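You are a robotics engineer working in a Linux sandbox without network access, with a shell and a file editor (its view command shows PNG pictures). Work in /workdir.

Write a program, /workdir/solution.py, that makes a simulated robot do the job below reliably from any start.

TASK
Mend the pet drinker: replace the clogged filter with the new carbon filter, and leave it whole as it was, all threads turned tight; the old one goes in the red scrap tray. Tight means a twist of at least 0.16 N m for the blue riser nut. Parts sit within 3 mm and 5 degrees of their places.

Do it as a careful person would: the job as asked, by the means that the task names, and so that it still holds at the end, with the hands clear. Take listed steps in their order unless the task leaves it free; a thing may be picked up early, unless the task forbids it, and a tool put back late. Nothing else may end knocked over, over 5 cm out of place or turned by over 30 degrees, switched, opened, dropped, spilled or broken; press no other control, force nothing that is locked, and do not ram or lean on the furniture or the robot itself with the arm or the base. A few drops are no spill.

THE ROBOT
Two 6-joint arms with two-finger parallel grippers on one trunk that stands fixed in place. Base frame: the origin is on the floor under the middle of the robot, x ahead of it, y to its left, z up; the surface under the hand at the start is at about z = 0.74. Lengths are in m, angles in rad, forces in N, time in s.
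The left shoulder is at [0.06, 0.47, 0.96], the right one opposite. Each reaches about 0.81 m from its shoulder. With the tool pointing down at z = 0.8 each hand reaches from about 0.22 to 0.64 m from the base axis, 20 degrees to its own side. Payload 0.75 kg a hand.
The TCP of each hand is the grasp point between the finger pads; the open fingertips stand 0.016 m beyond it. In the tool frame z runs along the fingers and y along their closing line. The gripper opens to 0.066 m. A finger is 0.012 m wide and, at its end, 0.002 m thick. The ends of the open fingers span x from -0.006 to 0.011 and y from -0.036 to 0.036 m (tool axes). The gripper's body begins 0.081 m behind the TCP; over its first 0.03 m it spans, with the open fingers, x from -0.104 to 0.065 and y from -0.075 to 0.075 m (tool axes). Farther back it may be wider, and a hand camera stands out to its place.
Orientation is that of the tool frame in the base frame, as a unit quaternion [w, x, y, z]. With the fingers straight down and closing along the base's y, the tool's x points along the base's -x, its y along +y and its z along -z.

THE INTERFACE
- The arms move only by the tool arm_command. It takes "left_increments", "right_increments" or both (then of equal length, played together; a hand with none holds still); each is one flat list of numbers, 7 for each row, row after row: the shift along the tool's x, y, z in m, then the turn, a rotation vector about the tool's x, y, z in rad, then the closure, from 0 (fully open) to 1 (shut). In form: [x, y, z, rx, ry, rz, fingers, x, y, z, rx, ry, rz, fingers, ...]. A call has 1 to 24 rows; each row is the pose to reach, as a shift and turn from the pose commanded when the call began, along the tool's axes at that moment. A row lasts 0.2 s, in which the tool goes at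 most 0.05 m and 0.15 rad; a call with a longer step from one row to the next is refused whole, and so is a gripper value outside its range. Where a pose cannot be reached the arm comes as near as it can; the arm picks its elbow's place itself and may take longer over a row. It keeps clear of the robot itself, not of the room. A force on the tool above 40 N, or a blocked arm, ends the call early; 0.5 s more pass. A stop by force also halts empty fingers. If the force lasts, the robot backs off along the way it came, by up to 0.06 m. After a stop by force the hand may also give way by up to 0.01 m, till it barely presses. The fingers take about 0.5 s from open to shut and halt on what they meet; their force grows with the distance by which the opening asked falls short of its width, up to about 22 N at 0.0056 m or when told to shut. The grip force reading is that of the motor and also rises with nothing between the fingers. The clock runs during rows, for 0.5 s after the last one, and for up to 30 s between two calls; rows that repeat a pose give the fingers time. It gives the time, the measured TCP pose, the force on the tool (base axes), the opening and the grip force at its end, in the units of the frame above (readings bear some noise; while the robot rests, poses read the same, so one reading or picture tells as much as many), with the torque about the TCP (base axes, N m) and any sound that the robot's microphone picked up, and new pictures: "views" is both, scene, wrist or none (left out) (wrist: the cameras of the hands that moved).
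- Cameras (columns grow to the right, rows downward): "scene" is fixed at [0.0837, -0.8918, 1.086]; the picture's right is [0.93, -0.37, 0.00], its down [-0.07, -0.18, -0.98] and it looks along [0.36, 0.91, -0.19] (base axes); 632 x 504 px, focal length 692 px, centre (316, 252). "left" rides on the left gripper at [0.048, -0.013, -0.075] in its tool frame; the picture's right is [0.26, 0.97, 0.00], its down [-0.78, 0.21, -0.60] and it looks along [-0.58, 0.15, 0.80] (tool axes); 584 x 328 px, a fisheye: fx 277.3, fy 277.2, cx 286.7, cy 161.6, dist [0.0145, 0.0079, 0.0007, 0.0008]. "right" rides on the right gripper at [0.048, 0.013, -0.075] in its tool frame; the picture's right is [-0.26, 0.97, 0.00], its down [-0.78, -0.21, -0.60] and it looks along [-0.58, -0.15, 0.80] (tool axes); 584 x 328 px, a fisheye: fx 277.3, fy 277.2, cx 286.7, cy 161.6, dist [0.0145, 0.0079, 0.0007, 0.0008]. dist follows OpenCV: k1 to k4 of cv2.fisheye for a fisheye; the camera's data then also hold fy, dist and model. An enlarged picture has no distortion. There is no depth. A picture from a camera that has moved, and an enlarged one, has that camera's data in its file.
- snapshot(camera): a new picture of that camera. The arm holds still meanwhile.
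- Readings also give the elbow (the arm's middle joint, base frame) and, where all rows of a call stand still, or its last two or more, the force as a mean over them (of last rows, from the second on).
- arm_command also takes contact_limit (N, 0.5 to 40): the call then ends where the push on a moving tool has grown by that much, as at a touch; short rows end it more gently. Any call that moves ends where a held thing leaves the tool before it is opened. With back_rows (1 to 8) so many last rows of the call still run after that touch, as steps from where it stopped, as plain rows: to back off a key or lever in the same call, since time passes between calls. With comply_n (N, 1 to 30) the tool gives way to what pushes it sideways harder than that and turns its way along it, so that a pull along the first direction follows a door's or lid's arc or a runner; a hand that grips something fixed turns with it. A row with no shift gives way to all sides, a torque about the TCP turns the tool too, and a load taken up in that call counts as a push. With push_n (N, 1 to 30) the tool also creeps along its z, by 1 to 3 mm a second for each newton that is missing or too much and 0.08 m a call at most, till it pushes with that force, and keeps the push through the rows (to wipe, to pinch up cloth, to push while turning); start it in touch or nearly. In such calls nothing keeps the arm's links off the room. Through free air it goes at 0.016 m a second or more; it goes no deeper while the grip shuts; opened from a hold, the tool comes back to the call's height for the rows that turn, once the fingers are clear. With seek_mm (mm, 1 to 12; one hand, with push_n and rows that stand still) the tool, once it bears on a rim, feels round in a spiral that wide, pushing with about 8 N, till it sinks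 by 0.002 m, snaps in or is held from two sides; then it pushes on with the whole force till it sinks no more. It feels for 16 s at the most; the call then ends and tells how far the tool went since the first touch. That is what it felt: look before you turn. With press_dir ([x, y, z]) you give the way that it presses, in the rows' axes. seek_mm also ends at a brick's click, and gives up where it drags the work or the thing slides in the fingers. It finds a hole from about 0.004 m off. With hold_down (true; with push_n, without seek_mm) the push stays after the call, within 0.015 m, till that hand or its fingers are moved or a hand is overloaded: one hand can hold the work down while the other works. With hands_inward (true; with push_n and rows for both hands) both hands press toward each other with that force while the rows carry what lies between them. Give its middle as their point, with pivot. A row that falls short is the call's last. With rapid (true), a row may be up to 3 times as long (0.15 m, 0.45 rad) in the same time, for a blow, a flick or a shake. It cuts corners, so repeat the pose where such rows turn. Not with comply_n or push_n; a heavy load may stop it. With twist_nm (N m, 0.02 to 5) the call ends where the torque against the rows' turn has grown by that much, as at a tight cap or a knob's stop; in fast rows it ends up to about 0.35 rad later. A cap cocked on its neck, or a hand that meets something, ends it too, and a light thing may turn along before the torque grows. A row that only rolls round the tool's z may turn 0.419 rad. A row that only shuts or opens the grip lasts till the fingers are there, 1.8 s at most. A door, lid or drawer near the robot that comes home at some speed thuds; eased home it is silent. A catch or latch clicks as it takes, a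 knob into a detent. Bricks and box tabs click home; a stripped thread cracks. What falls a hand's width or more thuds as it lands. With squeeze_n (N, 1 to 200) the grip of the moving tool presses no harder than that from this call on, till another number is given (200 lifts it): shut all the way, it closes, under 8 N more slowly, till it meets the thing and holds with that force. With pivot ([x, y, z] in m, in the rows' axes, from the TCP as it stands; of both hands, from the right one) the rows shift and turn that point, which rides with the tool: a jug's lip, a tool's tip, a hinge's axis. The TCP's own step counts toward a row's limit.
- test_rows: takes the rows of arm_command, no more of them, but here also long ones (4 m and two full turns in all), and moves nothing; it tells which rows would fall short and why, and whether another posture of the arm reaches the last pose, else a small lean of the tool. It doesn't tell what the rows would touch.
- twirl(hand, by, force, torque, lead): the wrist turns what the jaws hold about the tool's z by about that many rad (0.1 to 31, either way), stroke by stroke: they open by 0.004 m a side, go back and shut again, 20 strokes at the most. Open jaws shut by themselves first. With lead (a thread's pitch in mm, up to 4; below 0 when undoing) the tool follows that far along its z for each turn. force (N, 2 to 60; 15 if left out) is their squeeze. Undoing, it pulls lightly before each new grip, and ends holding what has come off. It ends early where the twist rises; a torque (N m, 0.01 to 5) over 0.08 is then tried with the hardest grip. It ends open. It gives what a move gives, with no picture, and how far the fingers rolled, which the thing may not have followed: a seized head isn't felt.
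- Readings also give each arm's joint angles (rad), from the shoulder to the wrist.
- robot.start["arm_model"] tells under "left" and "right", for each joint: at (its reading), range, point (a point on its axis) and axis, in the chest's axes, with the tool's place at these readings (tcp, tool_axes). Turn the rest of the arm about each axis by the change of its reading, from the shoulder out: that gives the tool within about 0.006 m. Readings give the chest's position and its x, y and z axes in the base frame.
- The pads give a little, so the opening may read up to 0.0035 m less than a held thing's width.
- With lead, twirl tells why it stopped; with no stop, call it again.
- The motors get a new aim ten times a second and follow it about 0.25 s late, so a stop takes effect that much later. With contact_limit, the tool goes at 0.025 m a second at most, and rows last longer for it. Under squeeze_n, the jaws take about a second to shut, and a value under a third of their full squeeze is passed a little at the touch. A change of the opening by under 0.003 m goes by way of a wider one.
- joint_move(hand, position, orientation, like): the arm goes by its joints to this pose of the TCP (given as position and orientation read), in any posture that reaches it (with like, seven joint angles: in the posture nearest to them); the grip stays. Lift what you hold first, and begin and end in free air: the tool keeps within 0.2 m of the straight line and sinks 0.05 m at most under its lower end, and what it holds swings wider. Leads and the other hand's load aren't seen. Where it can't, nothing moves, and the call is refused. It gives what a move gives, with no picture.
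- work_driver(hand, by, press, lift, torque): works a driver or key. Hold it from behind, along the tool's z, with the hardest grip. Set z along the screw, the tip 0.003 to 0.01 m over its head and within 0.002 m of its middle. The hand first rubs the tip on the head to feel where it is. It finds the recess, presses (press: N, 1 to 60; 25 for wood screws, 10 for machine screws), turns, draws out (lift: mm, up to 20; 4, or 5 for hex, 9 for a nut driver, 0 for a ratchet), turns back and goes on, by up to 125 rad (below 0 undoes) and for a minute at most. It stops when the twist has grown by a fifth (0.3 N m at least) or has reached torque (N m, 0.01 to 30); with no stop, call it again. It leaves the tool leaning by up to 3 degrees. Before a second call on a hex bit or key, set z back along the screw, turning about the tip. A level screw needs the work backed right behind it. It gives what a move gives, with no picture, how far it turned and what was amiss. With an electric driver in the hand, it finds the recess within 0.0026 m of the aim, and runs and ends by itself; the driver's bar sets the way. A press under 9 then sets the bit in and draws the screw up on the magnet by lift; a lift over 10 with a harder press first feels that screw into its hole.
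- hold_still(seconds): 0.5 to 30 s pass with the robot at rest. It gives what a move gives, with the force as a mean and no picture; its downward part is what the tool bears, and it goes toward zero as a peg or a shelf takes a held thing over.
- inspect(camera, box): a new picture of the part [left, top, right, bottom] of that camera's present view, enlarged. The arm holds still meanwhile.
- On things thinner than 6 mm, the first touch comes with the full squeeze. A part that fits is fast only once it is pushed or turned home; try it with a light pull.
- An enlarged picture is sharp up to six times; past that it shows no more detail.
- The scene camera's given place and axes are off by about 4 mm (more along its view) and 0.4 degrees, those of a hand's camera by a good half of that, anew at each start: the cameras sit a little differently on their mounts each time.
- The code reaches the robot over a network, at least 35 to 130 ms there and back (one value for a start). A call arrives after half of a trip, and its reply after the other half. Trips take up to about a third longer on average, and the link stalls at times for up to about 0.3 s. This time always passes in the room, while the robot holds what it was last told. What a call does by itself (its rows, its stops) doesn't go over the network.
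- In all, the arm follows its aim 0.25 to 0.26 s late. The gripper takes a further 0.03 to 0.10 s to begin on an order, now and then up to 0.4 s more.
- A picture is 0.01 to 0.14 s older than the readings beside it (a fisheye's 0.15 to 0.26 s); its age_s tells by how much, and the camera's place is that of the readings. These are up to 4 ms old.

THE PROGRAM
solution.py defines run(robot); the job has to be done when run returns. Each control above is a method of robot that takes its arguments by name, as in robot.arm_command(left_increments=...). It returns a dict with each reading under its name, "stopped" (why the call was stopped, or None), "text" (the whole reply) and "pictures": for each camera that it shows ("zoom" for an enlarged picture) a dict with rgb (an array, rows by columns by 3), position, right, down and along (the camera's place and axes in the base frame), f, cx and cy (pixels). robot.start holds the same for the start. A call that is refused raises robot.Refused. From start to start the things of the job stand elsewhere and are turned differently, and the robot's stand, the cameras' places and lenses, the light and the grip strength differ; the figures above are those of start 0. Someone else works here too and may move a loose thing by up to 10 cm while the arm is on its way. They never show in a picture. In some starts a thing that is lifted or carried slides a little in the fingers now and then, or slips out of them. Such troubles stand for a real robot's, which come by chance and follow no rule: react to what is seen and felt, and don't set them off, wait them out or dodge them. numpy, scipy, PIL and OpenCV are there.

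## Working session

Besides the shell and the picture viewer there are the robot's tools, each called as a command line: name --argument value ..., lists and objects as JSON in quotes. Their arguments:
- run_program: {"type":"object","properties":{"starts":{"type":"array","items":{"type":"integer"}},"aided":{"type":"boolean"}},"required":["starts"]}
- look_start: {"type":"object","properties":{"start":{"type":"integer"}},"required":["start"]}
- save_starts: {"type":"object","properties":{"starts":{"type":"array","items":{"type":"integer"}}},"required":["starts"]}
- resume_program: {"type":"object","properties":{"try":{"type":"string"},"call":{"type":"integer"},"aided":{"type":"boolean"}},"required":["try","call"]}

Start 0 reads:
time: 0.0
left_position: [0.278, 0.0811, 1.0697]
left_orientation: [-0.005, 0.002, 1.0, 0.009]
left_ft_force: [0.2, -0.1, -0.3]
left_ft_torque: [0.0, -0.01, -0.03]
left_opening: 0.0661
left_grasp_force: 0.1
left_joint angles: [1.059, 0.33, 0.0, 1.093, 0.002, 1.742, 1.056]
left_elbow: [0.1334, 0.3373, 1.2246]
right_position: [0.3131, -0.1641, 1.1025]
right_orientation: [-0.007, -0.002, 1.0, -0.007]
right_ft_force: [-0.6, -0.2, 0.3]
right_ft_torque: [0.01, 0.01, -0.05]
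right_opening: 0.0659
right_grasp_force: 0.0
right_joint angles: [0.878, 0.157, 0.0, 1.229, 0.002, 1.775, 0.874]
right_elbow: [0.1262, -0.389, 1.2478]
chest position: [-0.0, -0.0, 0.96]
chest axes: [[1.0, -0.0002, 0.0], [0.0002, 1.0, 0.0], [0.0, 0.0, 1.0]]
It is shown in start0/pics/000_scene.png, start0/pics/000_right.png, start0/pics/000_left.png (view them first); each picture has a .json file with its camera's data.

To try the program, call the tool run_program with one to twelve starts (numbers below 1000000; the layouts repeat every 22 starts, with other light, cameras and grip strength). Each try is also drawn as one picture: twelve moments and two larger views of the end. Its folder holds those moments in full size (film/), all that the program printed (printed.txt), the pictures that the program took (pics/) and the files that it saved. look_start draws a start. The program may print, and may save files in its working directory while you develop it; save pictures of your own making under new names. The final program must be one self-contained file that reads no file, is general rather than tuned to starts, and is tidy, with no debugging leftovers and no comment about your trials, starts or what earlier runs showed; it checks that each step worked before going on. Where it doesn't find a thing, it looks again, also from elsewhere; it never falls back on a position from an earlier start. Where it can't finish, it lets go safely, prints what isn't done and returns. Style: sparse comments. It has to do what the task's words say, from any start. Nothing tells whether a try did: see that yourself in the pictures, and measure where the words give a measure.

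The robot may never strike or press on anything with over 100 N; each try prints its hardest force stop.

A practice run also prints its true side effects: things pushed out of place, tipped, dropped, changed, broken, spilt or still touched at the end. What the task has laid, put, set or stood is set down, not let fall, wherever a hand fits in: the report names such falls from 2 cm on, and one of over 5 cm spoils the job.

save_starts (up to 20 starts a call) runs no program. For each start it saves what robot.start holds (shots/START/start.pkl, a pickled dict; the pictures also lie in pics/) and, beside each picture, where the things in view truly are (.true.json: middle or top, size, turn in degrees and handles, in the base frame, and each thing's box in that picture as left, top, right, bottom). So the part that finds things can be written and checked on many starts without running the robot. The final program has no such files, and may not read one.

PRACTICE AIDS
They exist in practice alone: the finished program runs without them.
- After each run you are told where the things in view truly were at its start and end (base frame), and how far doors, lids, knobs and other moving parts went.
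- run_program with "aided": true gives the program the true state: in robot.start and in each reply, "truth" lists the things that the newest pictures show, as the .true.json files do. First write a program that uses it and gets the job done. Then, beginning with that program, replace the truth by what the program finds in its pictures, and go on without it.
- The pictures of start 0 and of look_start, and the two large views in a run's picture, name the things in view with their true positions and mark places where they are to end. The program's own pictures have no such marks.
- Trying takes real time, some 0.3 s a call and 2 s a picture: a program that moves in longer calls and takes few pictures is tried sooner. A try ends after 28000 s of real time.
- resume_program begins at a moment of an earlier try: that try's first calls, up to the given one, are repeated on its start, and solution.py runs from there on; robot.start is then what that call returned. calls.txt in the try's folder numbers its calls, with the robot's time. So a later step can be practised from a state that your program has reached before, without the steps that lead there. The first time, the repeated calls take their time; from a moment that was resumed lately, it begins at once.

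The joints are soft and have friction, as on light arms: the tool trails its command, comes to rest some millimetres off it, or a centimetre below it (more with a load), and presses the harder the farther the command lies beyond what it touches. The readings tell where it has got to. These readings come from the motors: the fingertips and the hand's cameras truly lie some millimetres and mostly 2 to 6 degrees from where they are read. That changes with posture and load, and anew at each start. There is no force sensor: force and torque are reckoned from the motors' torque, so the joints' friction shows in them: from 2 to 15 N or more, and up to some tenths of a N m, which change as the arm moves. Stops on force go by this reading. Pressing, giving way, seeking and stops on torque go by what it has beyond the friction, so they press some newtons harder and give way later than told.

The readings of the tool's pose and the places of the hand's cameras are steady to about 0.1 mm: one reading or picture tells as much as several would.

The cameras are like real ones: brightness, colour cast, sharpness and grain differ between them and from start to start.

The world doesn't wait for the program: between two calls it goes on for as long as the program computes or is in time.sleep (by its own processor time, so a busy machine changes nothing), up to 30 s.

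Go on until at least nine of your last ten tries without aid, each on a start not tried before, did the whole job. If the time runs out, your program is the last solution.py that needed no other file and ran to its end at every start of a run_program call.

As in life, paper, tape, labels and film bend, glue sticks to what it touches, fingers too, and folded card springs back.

```bash
cd /workdir; ls -laR . | head -50; cat start0/pics/*.json; nproc; python3 -c "import cv2, scipy, numpy; print(cv2.__version__, scipy.__version__, numpy.__version__)"
```

```text
.:
total 16
drwxr-xr-x  4 agent agent 4096 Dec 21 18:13 .
drwxr-xr-x 22 root  root  4096 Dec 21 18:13 ..
drwxr-xr-x  2 agent agent 4096 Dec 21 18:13 pics
drwxr-xr-x  3 agent agent 4096 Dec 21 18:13 start0

./pics:
total 8
drwxr-xr-x 2 agent agent 4096 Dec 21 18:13 .
drwxr-xr-x 4 agent agent 4096 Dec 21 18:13 ..

./start0:
total 12
drwxr-xr-x 3 agent agent 4096 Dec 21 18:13 .
drwxr-xr-x 4 agent agent 4096 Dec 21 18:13 ..
drwxr-xr-x 2 agent agent 4096 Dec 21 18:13 pics

./start0/pics:
total 996
drwxr-xr-x 2 agent agent   4096 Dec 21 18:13 .
drwxr-xr-x 3 agent agent   4096 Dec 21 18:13 ..
-rw-r--r-- 1 agent agent    272 Jan  1  1970 000_left.json
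-rw-r--r-- 1 agent agent 258664 Jan  1  1970 000_left.png
-rw-r--r-- 1 agent agent    276 Jan  1  1970 000_right.json
-rw-r--r-- 1 agent agent 257204 Jan  1  1970 000_right.png
-rw-r--r-- 1 agent agent    198 Jan  1  1970 000_scene.json
-rw-r--r-- 1 agent agent 475393 Jan  1  1970 000_scene.png
{"position": [0.2308, 0.068, 1.1456], "right": [-0.2532, 0.9672, 0.0202], "down": [0.7827, 0.1926, 0.5919], "along": [0.5686, 0.1657, -0.8057], "f": 277.3, "cx": 286.7, "cy": 161.6, "fy": 277.2, "dist": [0.0145, 0.0079, 0.0007, 0.0008], "model": "fisheye", "age_s": 0.166}{"position": [0.2667, -0.1505, 1.1775], "right": [0.2519, 0.9676, -0.0167], "down": [0.7848, -0.1942, 0.5886], "along": [0.5662, -0.1613, -0.8083], "f": 277.3, "cx": 286.7, "cy": 161.6, "fy": 277.2, "dist": [0.0145, 0.0079, 0.0007, 0.0008], "model": "fisheye", "age_s": 0.225}{"position": [0.0837, -0.8918, 1.086], "right": [0.9284, -0.3716, 0.0], "down": [-0.0713, -0.1781, -0.9814], "along": [0.3647, 0.9111, -0.1919], "f": 692.4, "cx": 316.0, "cy": 252.0, "age_s": 0.027}2
4.12.0 1.16.1 2.3.5
```

View /workdir/start0/pics/000_scene.png

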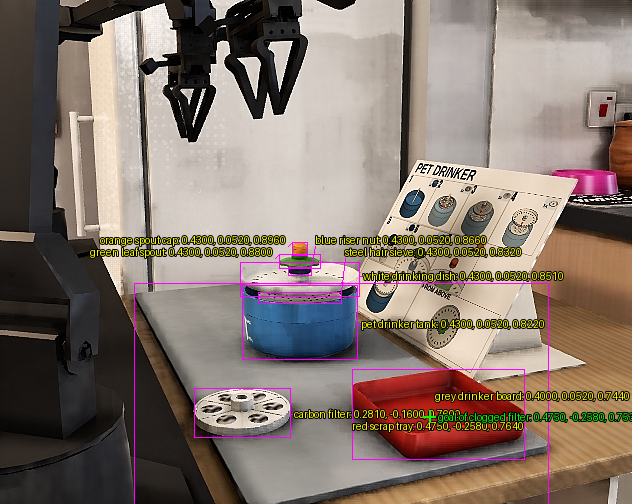

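View /workdir/start0/pics/000_right.png

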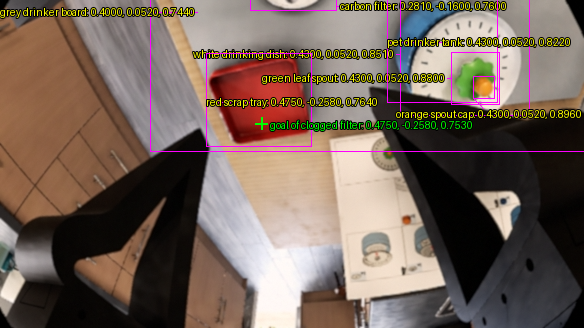

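View /workdir/start0/pics/000_left.png

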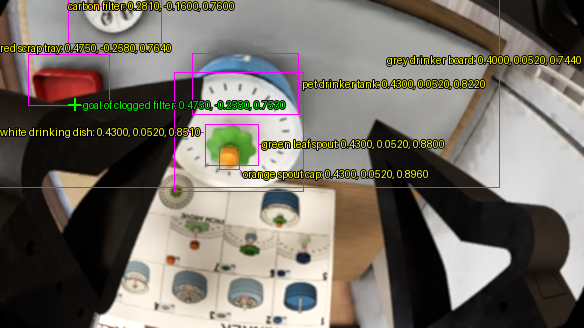

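save_starts --starts '[0,1,2,3,4,5,6,7,8,9,10,11,12,13,14,15,16,17,18,19]'

```text
shots/0: start.pkl, pics/000_scene.true.json, pics/000_right.true.json, pics/000_left.true.json
shots/1: start.pkl, pics/000_scene.true.json, pics/000_right.true.json, pics/000_left.true.json
shots/2: start.pkl, pics/000_scene.true.json, pics/000_right.true.json, pics/000_left.true.json
shots/3: start.pkl, pics/000_scene.true.json, pics/000_right.true.json, pics/000_left.true.json
shots/4: start.pkl, pics/000_scene.true.json, pics/000_right.true.json, pics/000_left.true.json
shots/5: start.pkl, pics/000_scene.true.json, pics/000_right.true.json, pics/000_left.true.json
shots/6: start.pkl, pics/000_scene.true.json, pics/000_right.true.json, pics/000_left.true.json
shots/7: start.pkl, pics/000_scene.true.json, pics/000_right.true.json, pics/000_left.true.json
shots/8: start.pkl, pics/000_scene.true.json, pics/000_right.true.json, pics/000_left.true.json
shots/9: start.pkl, pics/000_scene.true.json, pics/000_right.true.json, pics/000_left.true.json
shots/10: start.pkl, pics/000_scene.true.json, pics/000_right.true.json, pics/000_left.true.json
shots/11: start.pkl, pics/000_scene.true.json, pics/000_right.true.json, pics/000_left.true.json
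shots/12: start.pkl, pics/000_scene.true.json, pics/000_right.true.json, pics/000_left.true.json
shots/13: start.pkl, pics/000_scene.true.json, pics/000_right.true.json, pics/000_left.true.json
shots/14: start.pkl, pics/000_scene.true.json, pics/000_right.true.json, pics/000_left.true.json
shots/15: start.pkl, pics/000_scene.true.json, pics/000_right.true.json, pics/000_left.true.json
shots/16: start.pkl, pics/000_scene.true.json, pics/000_right.true.json, pics/000_left.true.json
shots/17: start.pkl, pics/000_scene.true.json, pics/000_right.true.json, pics/000_left.true.json
shots/18: start.pkl, pics/000_scene.true.json, pics/000_right.true.json, pics/000_left.true.json
shots/19: start.pkl, pics/000_scene.true.json, pics/000_right.true.json, pics/000_left.true.json
```

save_starts --starts '[20,21]'

```text
shots/20: start.pkl, pics/000_scene.true.json, pics/000_right.true.json, pics/000_left.true.json
shots/21: start.pkl, pics/000_scene.true.json, pics/000_right.true.json, pics/000_left.true.json
```

```bash
cd /workdir; ls shots/0 shots/0/pics; cat shots/0/pics/000_scene.true.json; echo; cat shots/0/pics/000_left.true.json; echo; python3 -c "
import pickle
s=pickle.load(open('shots/0/start.pkl','rb'))
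for k,v in s.items():
    if k!='pictures': print(k, v)
for k,v in s['pictures'].items():
    print(k, {a:(b if a!='rgb' else b.shape) for a,b in v.items()})
"
```

```text
shots/0:
pics
start.pkl

shots/0/pics:
000_left.json
000_left.png
000_left.true.json
000_right.json
000_right.png
000_right.true.json
000_scene.json
000_scene.png
000_scene.true.json
{"time_s": 0.0, "things": [{"name": "carbon filter", "centre": [0.281, -0.16, 0.76], "size": [0.11, 0.11, 0.022], "yaw": 135.0, "tilt": 0, "foot_top_z": [0.749, 0.771], "box": [194, 388, 290, 437]}, {"name": "steel hair sieve", "centre": [0.43, 0.052, 0.832], "size": [0.124, 0.124, 0.022], "yaw": -90.0, "tilt": 0, "foot_top_z": [0.821, 0.843], "box": [258, 292, 341, 303]}, {"name": "white drinking dish", "centre": [0.43, 0.052, 0.851], "size": [0.174, 0.174, 0.017], "yaw": -90.0, "tilt": 0, "foot_top_z": [0.843, 0.86], "box": [240, 262, 359, 296]}, {"name": "green leaf spout", "centre": [0.43, 0.052, 0.88], "size": [0.058, 0.058, 0.014], "yaw": -90.0, "tilt": 0, "foot_top_z": [0.873, 0.887], "box": [279, 254, 320, 268]}, {"name": "blue riser nut", "centre": [0.43, 0.052, 0.866], "size": [0.034, 0.034, 0.013], "yaw": -90.0, "tilt": 0, "foot_top_z": [0.86, 0.873], "box": [288, 267, 311, 275]}, {"name": "orange spout cap", "centre": [0.43, 0.052, 0.896], "size": [0.022, 0.022, 0.017], "yaw": -90.0, "tilt": 0, "foot_top_z": [0.888, 0.905], "box": [292, 242, 307, 255]}, {"name": "drinker scrap", "top": [0.475, -0.258, 0.753], "size": [0.139, 0.139], "yaw": -90.0}, {"name": "pet drinker tank", "centre": [0.43, 0.052, 0.822], "size": [0.17, 0.17, 0.146], "yaw": -90.0, "tilt": 0, "foot_top_z": [0.749, 0.895], "box": [242, 285, 357, 359]}, {"name": "grey drinker board", "centre": [0.4, 0.052, 0.744], "size": [0.8, 0.33, 0.009], "yaw":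 -90.0, "tilt": 0, "foot_top_z": [0.74, 0.749], "box": [134, 283, 548, 504]}, {"name": "red scrap tray", "centre": [0.475, -0.258, 0.764], "size": [0.145, 0.145, 0.03], "yaw": -90.0, "tilt": 0, "foot_top_z": [0.749, 0.779], "box": [352, 369, 524, 459]}]}
{"time_s": 0.0, "things": [{"name": "carbon filter", "centre": [0.281, -0.16, 0.76], "size": [0.11, 0.11, 0.022], "yaw": 135.0, "tilt": 0, "foot_top_z": [0.749, 0.771], "box": [68, -55, 161, 43]}, {"name": "steel hair sieve", "centre": [0.43, 0.052, 0.832], "size": [0.124, 0.124, 0.022], "yaw": -90.0, "tilt": 0, "foot_top_z": [0.821, 0.843]}, {"name": "white drinking dish", "centre": [0.43, 0.052, 0.851], "size": [0.174, 0.174, 0.017], "yaw": -90.0, "tilt": 0, "foot_top_z": [0.843, 0.86], "box": [174, 72, 303, 191]}, {"name": "green leaf spout", "centre": [0.43, 0.052, 0.88], "size": [0.058, 0.058, 0.014], "yaw": -90.0, "tilt": 0, "foot_top_z": [0.873, 0.887], "box": [205, 124, 258, 165]}, {"name": "blue riser nut", "centre": [0.43, 0.052, 0.866], "size": [0.034, 0.034, 0.013], "yaw": -90.0, "tilt": 0, "foot_top_z": [0.86, 0.873]}, {"name": "orange spout cap", "centre": [0.43, 0.052, 0.896], "size": [0.022, 0.022, 0.017], "yaw": -90.0, "tilt": 0, "foot_top_z": [0.888, 0.905], "box": [219, 147, 239, 169]}, {"name": "drinker scrap", "top": [0.475, -0.258, 0.753], "size": [0.139, 0.139], "yaw": -90.0}, {"name": "pet drinker tank", "centre": [0.43, 0.052, 0.822], "size": [0.17, 0.17, 0.146], "yaw": -90.0, "tilt": 0, "foot_top_z": [0.749, 0.895], "box": [192, 53, 298, 114]}, {"name": "grey drinker board", "centre": [0.4, 0.052, 0.744], "size": [0.8, 0.33, 0.009], "yaw": -90.0, "tilt": 0, "foot_top_z": [0.74, 0.749], "box": [-8, -61, 499, 187]}, {"name": "red scrap tray", "centre": [0.475, -0.258, 0.764], "size": [0.145, 0.145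, 0.03], "yaw": -90.0, "tilt": 0, "foot_top_z": [0.749, 0.779], "box": [28, 54, 109, 105]}]}
stopped None
text time: 0.0
left_position: [0.278, 0.0811, 1.0697]
left_orientation: [-0.005, 0.002, 1.0, 0.009]
left_ft_force: [0.2, -0.1, -0.3]
left_ft_torque: [0.0, -0.01, -0.03]
left_opening: 0.0661
left_grasp_force: 0.1
left_joint angles: [1.059, 0.33, 0.0, 1.093, 0.002, 1.742, 1.056]
left_elbow: [0.1334, 0.3373, 1.2246]
right_position: [0.3131, -0.1641, 1.1025]
right_orientation: [-0.007, -0.002, 1.0, -0.007]
right_ft_force: [-0.6, -0.2, 0.3]
right_ft_torque: [0.01, 0.01, -0.05]
right_opening: 0.0659
right_grasp_force: 0.0
right_joint angles: [0.878, 0.157, 0.0, 1.229, 0.002, 1.775, 0.874]
right_elbow: [0.1262, -0.389, 1.2478]
chest position: [-0.0, -0.0, 0.96]
chest axes: [[1.0, -0.0002, 0.0], [0.0002, 1.0, 0.0], [0.0, 0.0, 1.0]]
time 0.0
left_position [0.278, 0.0811, 1.0697]
left_orientation [-0.005, 0.002, 1.0, 0.009]
left_ft_force [0.2, -0.1, -0.3]
left_ft_torque [0.0, -0.01, -0.03]
left_opening 0.0661
left_grasp_force 0.1
left_joint angles [1.059, 0.33, 0.0, 1.093, 0.002, 1.742, 1.056]
left_elbow [0.1334, 0.3373, 1.2246]
right_position [0.3131, -0.1641, 1.1025]
right_orientation [-0.007, -0.002, 1.0, -0.007]
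right_ft_force [-0.6, -0.2, 0.3]
right_ft_torque [0.01, 0.01, -0.05]
right_opening 0.0659
right_grasp_force 0.0
right_joint angles [0.878, 0.157, 0.0, 1.229, 0.002, 1.775, 0.874]
right_elbow [0.1262, -0.389, 1.2478]
chest position [-0.0, -0.0, 0.96]
chest axes [[1.0, -0.0002, 0.0], [0.0002, 1.0, 0.0], [0.0, 0.0, 1.0]]
arm_model {'left': {'at': [1.05941, 0.32917, 0.0, 1.0917, 0.00122, 1.74201, 1.05523], 'range': [[-3.05433, 3.05433], [-1.81514, 1.22173], [0.0, 0.0], [0.03491, 3.10669], [-3.05433, 3.05433], [-1.8326, 2.19911], [-3.05433, 3.05433]], 'point': [[0.06, 0.47, -0.0481], [0.06, 0.47, 0.0], [0.06, 0.47, 0.0], [0.135, 0.3363, 0.2647], [0.2318, 0.1639, 0.2945], [0.2802, 0.0776, 0.3095], [0.279, 0.0795, 0.2047]], 'axis': [[0.0, 0.0, -1.0], [0.872, 0.4895, 0.0], [0.0, 0.0, 0.0], [0.872, 0.4895, 0.0], [-0.484, 0.8622, -0.1494], [0.8721, 0.4893, -0.0012], [0.0114, -0.018, 0.9998]], 'slides': [False, False, False, False, False, False, False], 'tcp': [0.278, 0.0812, 0.1098], 'tool_axes': [[-0.9999, 0.0034, 0.0107], [0.0036, 0.9998, 0.018], [-0.0106, 0.018, -0.9998]]}, 'right': {'at': [0.87808, 0.15743, 0.0, 1.22819, 0.00227, 1.77552, 0.87424], 'range': [[-3.05433, 3.05433], [-1.81514, 1.22173], [0.0, 0.0], [0.03491, 3.10669], [-3.05433, 3.05433], [-1.8326, 2.19911], [-3.05433, 3.05433]], 'point': [[0.06, -0.47, -0.048], [0.06, -0.47, 0.0], [0.06, -0.47, 0.0], [0.1276, -0.3886, 0.287], [0.2531, -0.2373, 0.3238], [0.3159, -0.1616, 0.3422], [0.3144, -0.1631, 0.2375]], 'axis': [[0.0, 0.0, 1.0], [-0.7695, 0.6386, 0.0], [0.0, 0.0, 0.0], [-0.7695, 0.6386, 0.0], [0.6277, 0.7564, 0.1841], [-0.7698, 0.6383, 0.0023], [-0.0143, -0.0136, -0.9998]], 'slides': [False, False, False, False, False, False, False], 'tcp': [0.3131, -0.1644, 0.1425], 'tool_axes': [[-0.9999, -0.0034, 0.0135], [-0.0035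, 0.9999, -0.0136], [-0.0135, -0.0136, -0.9998]]}}
scene {'position': array([ 0.0837, -0.8918,  1.086 ]), 'right': array([ 0.9284, -0.3716,  0.    ]), 'down': array([-0.0713, -0.1781, -0.9814]), 'along': array([ 0.3647,  0.9111, -0.1919]), 'f': 692.4, 'cx': 316.0, 'cy': 252.0, 'age_s': 0.027, 'rgb': (504, 632, 3)}
right {'position': array([ 0.2667, -0.1505,  1.1775]), 'right': array([ 0.2519,  0.9676, -0.0167]), 'down': array([ 0.7848, -0.1942,  0.5886]), 'along': array([ 0.5662, -0.1613, -0.8083]), 'f': 277.3, 'cx': 286.7, 'cy': 161.6, 'fy': 277.2, 'dist': array([0.0145, 0.0079, 0.0007, 0.0008]), 'model': 'fisheye', 'age_s': 0.225, 'rgb': (328, 584, 3)}
left {'position': array([0.2308, 0.068 , 1.1456]), 'right': array([-0.2532,  0.9672,  0.0202]), 'down': array([0.7827, 0.1926, 0.5919]), 'along': array([ 0.5686,  0.1657, -0.8057]), 'f': 277.3, 'cx': 286.7, 'cy': 161.6, 'fy': 277.2, 'dist': array([0.0145, 0.0079, 0.0007, 0.0008]), 'model': 'fisheye', 'age_s': 0.166, 'rgb': (328, 584, 3)}
```

```bash
cd /workdir; mkdir -p my; python3 -c "
from PIL import Image
for part in range(2):
    W=Image.new('RGB',(632*4,504*3))
    for i in range(12):
        s=part*12+i
        if s>21: break
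        W.paste(Image.open(f'shots/{s}/pics/000_scene.png'),((i%4)*632,(i//4)*504))
    W=W.resize((1896,1134)); W.save(f'my/scenes{part}.png')
"
```

```text
(no output)
```

View /workdir/my/scenes0.png

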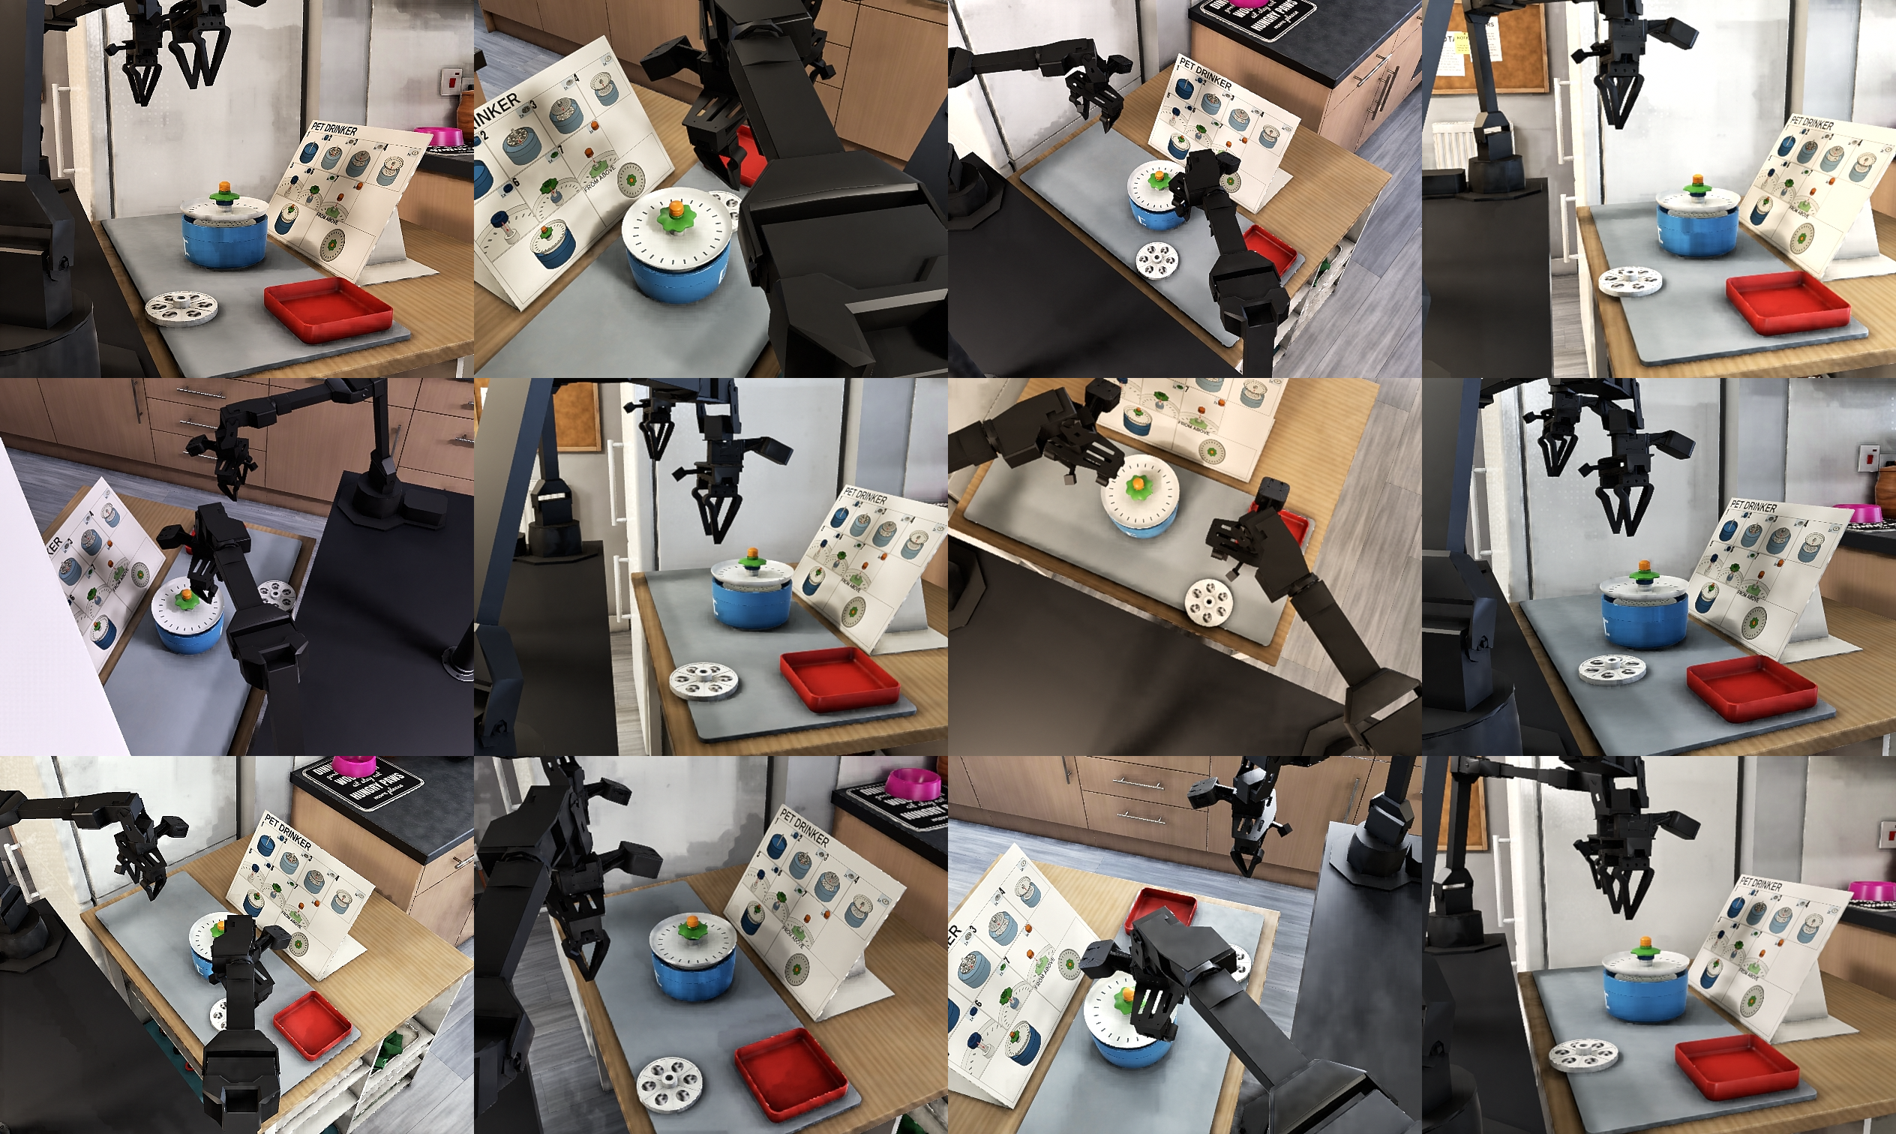

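```bash
cd /workdir; python3 -c "
import json,pickle
for s in range(22):
    T={}
    for c in ['scene','left','right']:
        for t in json.load(open(f'shots/{s}/pics/000_{c}.true.json'))['things']: T[t['name']]=t
    st=pickle.load(open(f'shots/{s}/start.pkl','rb'))
    def f(n):
        t=T.get(n)
        return '-' if t is None else '%s %s'%(t['centre'],t['yaw'])
    print(s,'tank',f('pet drinker tank'),'| filt',f('carbon filter'),'| tray',f('red scrap tray'),'| board',f('grey drinker board'), len(T))
    print('     ', st['pictures']['scene']['position'], st['left_position'], st['right_position'], st['chest position'], [T[n]['yaw'] for n in ['steel hair sieve','white drinking dish','green leaf spout','blue riser nut','orange spout cap'] if n in T])
"
```

```text
0 tank [0.43, 0.052, 0.822] -90.0 | filt [0.281, -0.16, 0.76] 135.0 | tray [0.475, -0.258, 0.764] -90.0 | board [0.4, 0.052, 0.744] -90.0 10
      [ 0.0837 -0.8918  1.086 ] [0.278, 0.0811, 1.0697] [0.3131, -0.1641, 1.1025] [-0.0, -0.0, 0.96] [-90.0, -90.0, -90.0, -90.0, -90.0]
1 tank [0.43, 0.152, 0.822] -90.0 | filt [0.445, 0.008, 0.76] -139.0 | tray [0.475, -0.158, 0.764] -90.0 | board [0.4, 0.152, 0.744] -90.0 10
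      [0.0787 0.5993 1.4664] [0.3039, 0.1823, 1.0686] [0.3481, -0.0508, 0.9981] [-0.0001, 0.0001, 0.96] [-90.0, -90.0, -90.0]
2 tank [0.43, 0.102, 0.822] -90.0 | filt [0.296, -0.009, 0.76] 158.0 | tray [0.475, -0.208, 0.764] -90.0 | board [0.4, 0.102, 0.744] -90.0 10
      [-0.1994 -0.5335  1.9178] [0.3521, 0.2258, 1.0633] [0.3287, -0.1278, 0.9996] [0.0001, 0.0, 0.96] [-90.0, -90.0, -90.0]
3 tank [0.48, 0.202, 0.822] -90.0 | filt [0.311, 0.045, 0.76] 132.0 | tray [0.525, -0.108, 0.764] -90.0 | board [0.45, 0.202, 0.744] -90.0 10
      [ 0.1847 -0.7595  1.1067] [0.3377, 0.2971, 1.0754] [0.2848, -0.0414, 1.0457] [0.0002, 0.0, 0.96] [-90.0, -90.0, -90.0, -90.0, -90.0]
4 tank [0.43, 0.052, 0.822] -90.0 | filt [0.254, -0.113, 0.76] 135.0 | tray [0.475, -0.258, 0.764] -90.0 | board [0.4, 0.052, 0.744] -90.0 12
      [0.0655 0.7347 1.8533] [0.3424, 0.0887, 0.9985] [0.3998, -0.2231, 0.9994] [0.0001, -0.0001, 0.9601] [-90.0, -90.0, -90.0, -90.0, -90.0]
5 tank [0.48, 0.152, 0.822] -90.0 | filt [0.32, -0.105, 0.76] -101.0 | tray [0.525, -0.158, 0.764] -90.0 | board [0.45, 0.152, 0.744] -90.0 11
      [ 0.1778 -0.795   1.1487] [0.2918, 0.2013, 1.0991] [0.3408, -0.0881, 0.9983] [-0.0, -0.0, 0.96] [-90.0, -90.0, -90.0, -90.0, -90.0]
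6 tank [0.43, 0.152, 0.822] -90.0 | filt [0.275, -0.083, 0.76] -14.0 | tray [0.475, -0.158, 0.764] -90.0 | board [0.4, 0.152, 0.744] -90.0 12
      [ 0.1087 -0.0912  1.7879] [0.3637, 0.2068, 1.0393] [0.3315, -0.1199, 0.9989] [0.0001, -0.0001, 0.9599] [-90.0, -90.0, -90.0, -90.0, -90.0]
7 tank [0.43, 0.052, 0.822] -90.0 | filt [0.317, -0.092, 0.76] 91.0 | tray [0.475, -0.258, 0.764] -90.0 | board [0.4, 0.052, 0.744] -90.0 11
      [ 0.0816 -0.8741  1.083 ] [0.2762, 0.0866, 1.0776] [0.3274, -0.1313, 0.9991] [0.0002, -0.0, 0.96] [-90.0, -90.0, -90.0, -90.0, -90.0]
8 tank [0.48, 0.152, 0.822] -90.0 | filt [0.388, -0.009, 0.76] 175.0 | tray [0.525, -0.158, 0.764] -90.0 | board [0.45, 0.152, 0.744] -90.0 10
      [-0.0612 -0.6188  1.8501] [0.3015, 0.1858, 1.1052] [0.3318, -0.1192, 0.9993] [-0.0, -0.0001, 0.9599] [-90.0, -90.0, -90.0, -90.0]
9 tank [0.53, 0.202, 0.822] -90.0 | filt [0.385, -0.04, 0.76] 17.0 | tray [0.575, -0.108, 0.764] -90.0 | board [0.5, 0.202, 0.744] -90.0 11
      [ 0.2241 -0.5861  1.4655] [0.3301, 0.2567, 1.0376] [0.2863, -0.0284, 1.0495] [0.0001, 0.0, 0.96] [-90.0, -90.0, -90.0, -90.0, -90.0]
10 tank [0.48, 0.102, 0.822] -90.0 | filt [0.342, -0.12, 0.76] 16.0 | tray [0.525, -0.208, 0.764] -90.0 | board [0.45, 0.102, 0.744] -90.0 10
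      [0.2508 0.5233 1.6181] [0.375, 0.1828, 0.9996] [0.3245, -0.1398, 1.0531] [-0.0, 0.0, 0.96] [-90.0, -90.0, -90.0]
11 tank [0.43, 0.102, 0.822] -90.0 | filt [0.27, -0.082, 0.76] -171.0 | tray [0.475, -0.208, 0.764] -90.0 | board [0.4, 0.102, 0.744] -90.0 12
      [ 0.1406 -0.8571  1.1039] [0.3663, 0.2012, 1.0002] [0.3288, -0.1273, 0.9994] [0.0001, -0.0001, 0.9601] [-90.0, -90.0, -90.0, -90.0, -90.0]
12 tank [0.43, 0.052, 0.822] -90.0 | filt [0.301, -0.15, 0.76] 33.0 | tray [0.475, -0.258, 0.764] -90.0 | board [0.4, 0.052, 0.744] -90.0 11
      [ 0.1185 -0.8936  1.0712] [0.3423, 0.0861, 0.9982] [0.3193, -0.1507, 1.0233] [-0.0, 0.0001, 0.9601] [-90.0, -90.0, -90.0, -90.0, -90.0]
13 tank [0.53, 0.152, 0.822] -90.0 | filt [0.384, 0.005, 0.76] -95.0 | tray [0.575, -0.158, 0.764] -90.0 | board [0.5, 0.152, 0.744] -90.0 10
      [ 0.1935 -0.5243  1.5759] [0.3513, 0.2269, 1.0315] [0.2758, -0.0861, 1.0572] [-0.0, 0.0001, 0.9601] [-90.0, -90.0, -90.0, -90.0]
14 tank [0.48, 0.202, 0.822] -90.0 | filt [0.365, -0.045, 0.76] -118.0 | tray [0.525, -0.108, 0.764] -90.0 | board [0.45, 0.202, 0.744] -90.0 9
      [0.2062 0.6692 1.555 ] [0.3186, 0.2714, 1.1118] [0.2859, -0.0319, 1.0521] [-0.0, 0.0001, 0.9602] [-90.0, -90.0, -90.0]
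15 tank [0.43, 0.052, 0.822] -90.0 | filt [0.312, -0.067, 0.76] 104.0 | tray [0.475, -0.258, 0.764] -90.0 | board [0.4, 0.052, 0.744] -90.0 11
      [-0.0207 -0.8383  1.084 ] [0.3315, 0.122, 0.9995] [0.3776, -0.1779, 0.9998] [-0.0001, -0.0001, 0.96] [-90.0, -90.0, -90.0, -90.0, -90.0]
16 tank [0.43, 0.202, 0.822] -90.0 | filt [0.324, 0.08, 0.76] 104.0 | tray [0.475, -0.108, 0.764] -90.0 | board [0.4, 0.202, 0.744] -90.0 10
      [0.1441 0.6655 1.5496] [0.3443, 0.238, 1.0964] [0.2831, -0.0519, 1.0727] [0.0, -0.0001, 0.96] [-90.0, -90.0, -90.0]
17 tank [0.48, 0.102, 0.822] -90.0 | filt [0.353, -0.102, 0.76] 69.0 | tray [0.525, -0.208, 0.764] -90.0 | board [0.45, 0.102, 0.744] -90.0 10
      [ 0.208  -0.6841  1.4666] [0.3059, 0.1788, 1.07] [0.3351, -0.1076, 0.9991] [0.0001, 0.0001, 0.9601] [-90.0, -90.0, -90.0, -90.0]
18 tank [0.43, 0.152, 0.822] -90.0 | filt [0.442, 0.003, 0.76] -23.0 | tray [0.475, -0.158, 0.764] -90.0 | board [0.4, 0.152, 0.744] -90.0 11
      [ 0.0869 -0.7137  1.1163] [0.3063, 0.1786, 1.1044] [0.3474, -0.0532, 0.9981] [0.0, -0.0001, 0.9599] [-90.0, -90.0, -90.0, -90.0, -90.0]
19 tank [0.53, 0.152, 0.822] -90.0 | filt [0.366, 0.062, 0.76] 112.0 | tray [0.575, -0.158, 0.764] -90.0 | board [0.5, 0.152, 0.744] -90.0 9
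      [0.0896 0.8799 1.7788] [0.3582, 0.2148, 1.0222] [0.3422, -0.0837, 0.9983] [-0.0002, 0.0, 0.96] [-90.0, -90.0, -90.0]
20 tank [0.43, 0.052, 0.822] -90.0 | filt [0.3, -0.049, 0.76] 84.0 | tray [0.475, -0.258, 0.764] -90.0 | board [0.4, 0.052, 0.744] -90.0 11
      [ 0.1548 -0.8922  1.1268] [0.3242, 0.1416, 0.9999] [0.329, -0.1284, 1.0312] [-0.0002, -0.0, 0.9601] [-90.0, -90.0, -90.0, -90.0, -90.0]
21 tank [0.48, 0.102, 0.822] -90.0 | filt [0.325, -0.109, 0.76] -55.0 | tray [0.525, -0.208, 0.764] -90.0 | board [0.45, 0.102, 0.744] -90.0 8
      [ 0.1761 -0.5512  1.6113] [0.3307, 0.1268, 1.0341] [0.3377, -0.1002, 1.0364] [0.0, -0.0002, 0.96] [-90.0, -90.0, -90.0]
```

```bash
cd /workdir; python3 -c "
import json,pickle
seen={}
for s in range(22):
    for c in ['scene','left','right']:
        for t in json.load(open(f'shots/{s}/pics/000_{c}.true.json'))['things']:
            if t['name'] not in seen: seen[t['name']]=1; print(s,c,t)
"
cat > solution.py <<'EOF'
import numpy as np
from PIL import Image
def run(robot):
    s = robot.start
    print([t['name'] for t in s.get('truth', [])] if isinstance(s.get('truth'), list) else s.get('truth'))
    for i, box in enumerate([[0,60,270,420],[20,60,250,240],[0,150,200,330],[20,230,270,420],[180,230,360,420]]):
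        r = robot.inspect(camera='scene', box=box)
        p = r['pictures']['zoom']
        print({k:(v if k!='rgb' else v.shape) for k,v in p.items()})
        print(r['text'])
EOF
```

```text
0 scene {'name': 'carbon filter', 'centre': [0.281, -0.16, 0.76], 'size': [0.11, 0.11, 0.022], 'yaw': 135.0, 'tilt': 0, 'foot_top_z': [0.749, 0.771], 'box': [194, 388, 290, 437]}
0 scene {'name': 'steel hair sieve', 'centre': [0.43, 0.052, 0.832], 'size': [0.124, 0.124, 0.022], 'yaw': -90.0, 'tilt': 0, 'foot_top_z': [0.821, 0.843], 'box': [258, 292, 341, 303]}
0 scene {'name': 'white drinking dish', 'centre': [0.43, 0.052, 0.851], 'size': [0.174, 0.174, 0.017], 'yaw': -90.0, 'tilt': 0, 'foot_top_z': [0.843, 0.86], 'box': [240, 262, 359, 296]}
0 scene {'name': 'green leaf spout', 'centre': [0.43, 0.052, 0.88], 'size': [0.058, 0.058, 0.014], 'yaw': -90.0, 'tilt': 0, 'foot_top_z': [0.873, 0.887], 'box': [279, 254, 320, 268]}
0 scene {'name': 'blue riser nut', 'centre': [0.43, 0.052, 0.866], 'size': [0.034, 0.034, 0.013], 'yaw': -90.0, 'tilt': 0, 'foot_top_z': [0.86, 0.873], 'box': [288, 267, 311, 275]}
0 scene {'name': 'orange spout cap', 'centre': [0.43, 0.052, 0.896], 'size': [0.022, 0.022, 0.017], 'yaw': -90.0, 'tilt': 0, 'foot_top_z': [0.888, 0.905], 'box': [292, 242, 307, 255]}
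0 scene {'name': 'drinker scrap', 'top': [0.475, -0.258, 0.753], 'size': [0.139, 0.139], 'yaw': -90.0}
0 scene {'name': 'pet drinker tank', 'centre': [0.43, 0.052, 0.822], 'size': [0.17, 0.17, 0.146], 'yaw': -90.0, 'tilt': 0, 'foot_top_z': [0.749, 0.895], 'box': [242, 285, 357, 359]}
0 scene {'name': 'grey drinker board', 'centre': [0.4, 0.052, 0.744], 'size': [0.8, 0.33, 0.009], 'yaw': -90.0, 'tilt': 0, 'foot_top_z': [0.74, 0.749], 'box': [134, 283, 548, 504]}
0 scene {'name': 'red scrap tray', 'centre': [0.475, -0.258, 0.764], 'size': [0.145, 0.145, 0.03], 'yaw': -90.0, 'tilt': 0, 'foot_top_z': [0.749, 0.779], 'box': [352, 369, 524, 459]}
1 scene {'name': 'clogged filter', 'centre': [0.43, 0.152, 0.818], 'size': [0.11, 0.11, 0.022], 'yaw': -90.0, 'tilt': 0, 'foot_top_z': [0.807, 0.829], 'box': [247, 354, 300, 363]}
1 scene {'name': 'pet drinker leaflet', 'centre': [0.69, 0.152, 0.873], 'size': [0.42, 0.193, 0.265], 'yaw': -90.0, 'tilt': 0, 'foot_top_z': [0.74, 1.005], 'box': [0, 47, 268, 417]}
```

run_program --starts '[1]' --aided true

```text
start 1: the program ran to its end; ended at 1 s after 5 calls; force stops 0; side effects: none; picture: runs/003_start1/film.png
truly, at the start (base frame, m): carbon filter middle [0.445, 0.008, 0.76], turned -139.0 degrees; white drinking dish middle [0.43, 0.152, 0.851], turned -90.0 degrees; green leaf spout middle [0.43, 0.152, 0.88], turned -90.0 degrees; orange spout cap middle [0.43, 0.152, 0.896], turned -90.0 degrees; clogged filter middle [0.43, 0.152, 0.818], turned -90.0 degrees; drinker scrap top [0.475, -0.158, 0.753], turned -90.0 degrees; red scrap tray middle [0.475, -0.158, 0.764], turned -90.0 degrees; pet drinker tank middle [0.43, 0.152, 0.822], turned -90.0 degrees; grey drinker board middle [0.4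, 0.152, 0.744], turned -90.0 degrees; pet drinker leaflet middle [0.69, 0.152, 0.873], turned -90.0 degrees
truly, at the end (base frame, m): carbon filter middle [0.445, 0.008, 0.76], turned -139.0 degrees; steel hair sieve middle [0.43, 0.152, 0.832], turned -90.0 degrees; white drinking dish middle [0.43, 0.152, 0.851], turned -90.0 degrees; green leaf spout middle [0.43, 0.152, 0.88], turned -90.0 degrees; orange spout cap middle [0.43, 0.152, 0.896], turned -90.0 degrees; clogged filter middle [0.43, 0.152, 0.818], turned -90.0 degrees; drinker scrap top [0.475, -0.158, 0.753], turned -90.0 degrees; red scrap tray middle [0.475, -0.158, 0.764], turned -90.0 degrees; pet drinker tank middle [0.43, 0.152, 0.822], turned -90.0 degrees; grey drinker board middle [0.4, 0.152, 0.744], turned -90.0 degrees; pet drinker leaflet middle [0.69, 0.152, 0.873], turned -90.0 degrees
['carbon filter', 'white drinking dish', 'green leaf spout', 'orange spout cap', 'clogged filter', 'drinker scrap', 'red scrap tray', 'pet drinker tank', 'grey drinker board', 'pet drinker leaflet']
{'position': array([0.0787, 0.5993, 1.4664]), 'right': array([-0.8347, -0.5507,  0.    ]), 'down': array([-0.3733,  0.5658, -0.7352]), 'along': array([ 0.4049, -0.6137, -0.6779]), 'f': 969.3, 'cx': 442.4, 'cy': 268.8, 'age_s': 0.036, 'rgb': (504, 632, 3)}
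1.40 times; it has an f, cx and cy of its own
{'position': array([0.0787, 0.5993, 1.4664]), 'right': array([-0.8347, -0.5507,  0.    ]), 'down': array([-0.3733,  0.5658, -0.7352]), 'along': array([ 0.4049, -0.6137, -0.6779]), 'f': 1902.5, 'cx': 813.4, 'cy': 532.3, 'age_s': 0.026, 'rgb': (504, 632, 3)}
2.75 times; it has an f, cx and cy of its own
{'position': array([0.0787, 0.5993, 1.4664]), 'right': array([-0.8347, -0.5507,  0.    ]), 'down': array([-0.3733,  0.5658, -0.7352]), 'along': array([ 0.4049, -0.6137, -0.6779]), 'f': 1938.6, 'cx': 884.8, 'cy': 285.6, 'age_s': 0.036, 'rgb': (504, 632, 3)}
2.80 times; it has an f, cx and cy of its own
{'position': array([0.0787, 0.5993, 1.4664]), 'right': array([-0.8347, -0.5507,  0.    ]), 'down': array([-0.3733,  0.5658, -0.7352]), 'along': array([ 0.4049, -0.6137, -0.6779]), 'f': 1750.3, 'cx': 748.3, 'cy': 67.5, 'age_s': 0.036, 'rgb': (504, 632, 3)}
2.53 times; it has an f, cx and cy of its own
{'position': array([0.0787, 0.5993, 1.4664]), 'right': array([-0.8347, -0.5507,  0.    ]), 'down': array([-0.3733,  0.5658, -0.7352]), 'along': array([ 0.4049, -0.6137, -0.6779]), 'f': 1836.6, 'cx': 438.0, 'cy': 58.4, 'age_s': 0.046, 'rgb': (504, 632, 3)}
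2.65 times; it has an f, cx and cy of its own
```

```bash
cd /workdir; ls -R runs/003_start1; cat runs/003_start1/calls.txt; python3 -c "
from PIL import Image
import glob
fs=sorted(glob.glob('runs/003_start1/pics/*zoom*.png'))
print(fs)
W=Image.new('RGB',(632*2,504*2))
for i,f in enumerate(fs[1:5]): W.paste(Image.open(f),((i%2)*632,(i//2)*504))
W.save('my/card.png')
"
```

```text
runs/003_start1:
calls.txt
film
film.png
pics
printed.txt
solution.py

runs/003_start1/film:
00_0s.png
01_0s.png
02_0s.png
03_0s.png
04_0s.png
05_0s.png
06_1s.png
07_1s.png
08_1s.png
09_1s.png
10_1s.png
11_1s.png

runs/003_start1/pics:
000_left.json
000_left.png
000_right.json
000_right.png
000_scene.json
000_scene.png
001_zoom.json
001_zoom.png
002_zoom.json
002_zoom.png
003_zoom.json
003_zoom.png
004_zoom.json
004_zoom.png
005_zoom.json
005_zoom.png
1 0.1 s inspect
2 0.2 s inspect
3 0.3 s inspect
4 0.4 s inspect
5 0.5 s inspect
['runs/003_start1/pics/001_zoom.png', 'runs/003_start1/pics/002_zoom.png', 'runs/003_start1/pics/003_zoom.png', 'runs/003_start1/pics/004_zoom.png', 'runs/003_start1/pics/005_zoom.png']
```

View /workdir/my/card.png

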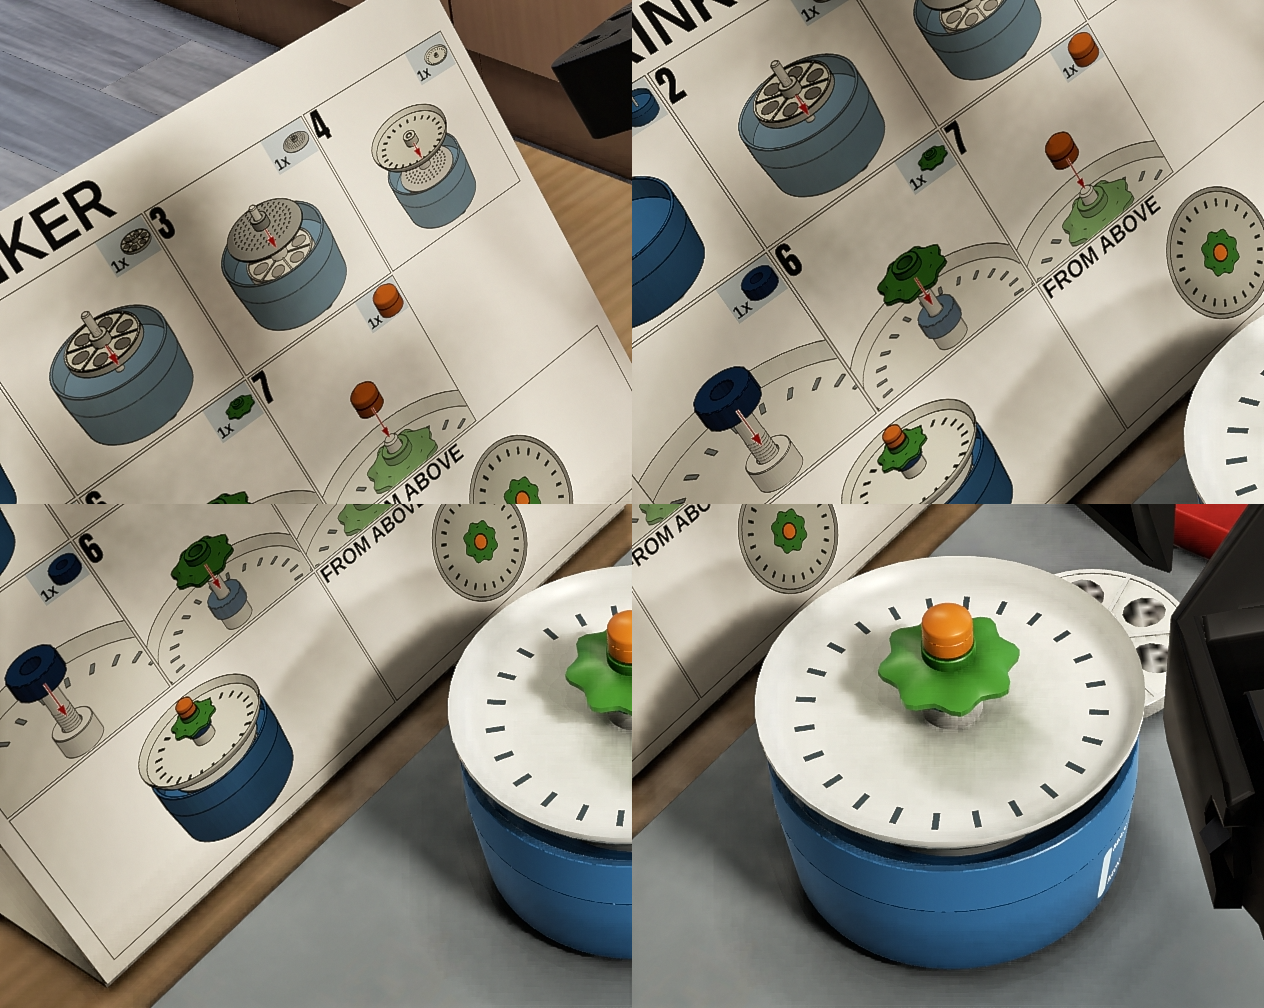

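```bash
cd /workdir; cat > solution.py <<'EOF'
import numpy as np
def run(robot):
    for i, box in enumerate([[235,225,365,325],[250,225,355,305],[190,370,295,450],[380,160,490,250],[470,170,580,260],[360,230,470,320],[420,240,530,330],[230,280,370,370]]):
        r = robot.inspect(camera='scene', box=box)
EOF
```

```text
(no output)
```

run_program --starts '[0]' --aided true

```text
start 0: the program ran to its end; ended at 0 s after 8 calls; force stops 0; side effects: none; picture: runs/004_start0/film.png
truly, at the start (base frame, m): carbon filter middle [0.281, -0.16, 0.76], turned 135.0 degrees; steel hair sieve middle [0.43, 0.052, 0.832], turned -90.0 degrees; white drinking dish middle [0.43, 0.052, 0.851], turned -90.0 degrees; green leaf spout middle [0.43, 0.052, 0.88], turned -90.0 degrees; blue riser nut middle [0.43, 0.052, 0.866], turned -90.0 degrees; orange spout cap middle [0.43, 0.052, 0.896], turned -90.0 degrees; drinker scrap top [0.475, -0.258, 0.753], turned -90.0 degrees; pet drinker tank middle [0.43, 0.052, 0.822], turned -90.0 degrees; grey drinker board middle [0.4, 0.052, 0.744], turned -90.0 degrees; red scrap tray middle [0.475, -0.258, 0.764], turned -90.0 degrees
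truly, at the end (base frame, m): carbon filter middle [0.281, -0.16, 0.76], turned 135.0 degrees; steel hair sieve middle [0.43, 0.052, 0.832], turned -90.0 degrees; white drinking dish middle [0.43, 0.052, 0.851], turned -90.0 degrees; green leaf spout middle [0.43, 0.052, 0.88], turned -90.0 degrees; blue riser nut middle [0.43, 0.052, 0.866], turned -90.0 degrees; orange spout cap middle [0.43, 0.052, 0.896], turned -90.0 degrees; drinker scrap top [0.475, -0.258, 0.753], turned -90.0 degrees; pet drinker tank middle [0.43, 0.052, 0.822], turned -90.0 degrees; grey drinker board middle [0.4, 0.052, 0.744], turned -90.0 degrees; red scrap tray middle [0.475, -0.258, 0.764], turned -90.0 degrees
```

```bash
cd /workdir; cat > my/mont.py <<'EOF'
import sys,glob
from PIL import Image, ImageDraw
def mont(fs,out,cols=2,scale=1.0):
    ims=[Image.open(f).convert('RGB') for f in fs]
    w=max(i.width for i in ims);h=max(i.height for i in ims)
    rows=(len(ims)+cols-1)//cols
    W=Image.new('RGB',(w*cols,h*rows))
    for k,(i,f) in enumerate(zip(ims,fs)):
        ImageDraw.Draw(i).text((3,3),f.split('/')[-1],fill=(255,255,0))
        W.paste(i,((k%cols)*w,(k//cols)*h))
    if scale!=1: W=W.resize((int(W.width*scale),int(W.height*scale)),Image.LANCZOS)
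    W.save(out)
if __name__=='__main__':
    mont(sys.argv[4:],sys.argv[1],int(sys.argv[2]),float(sys.argv[3]))
EOF
d=$(ls -d runs/*start0 | tail -1); python3 my/mont.py my/a.png 3 1 $(ls $d/pics/*zoom.png)
```

```text
(no output)
```

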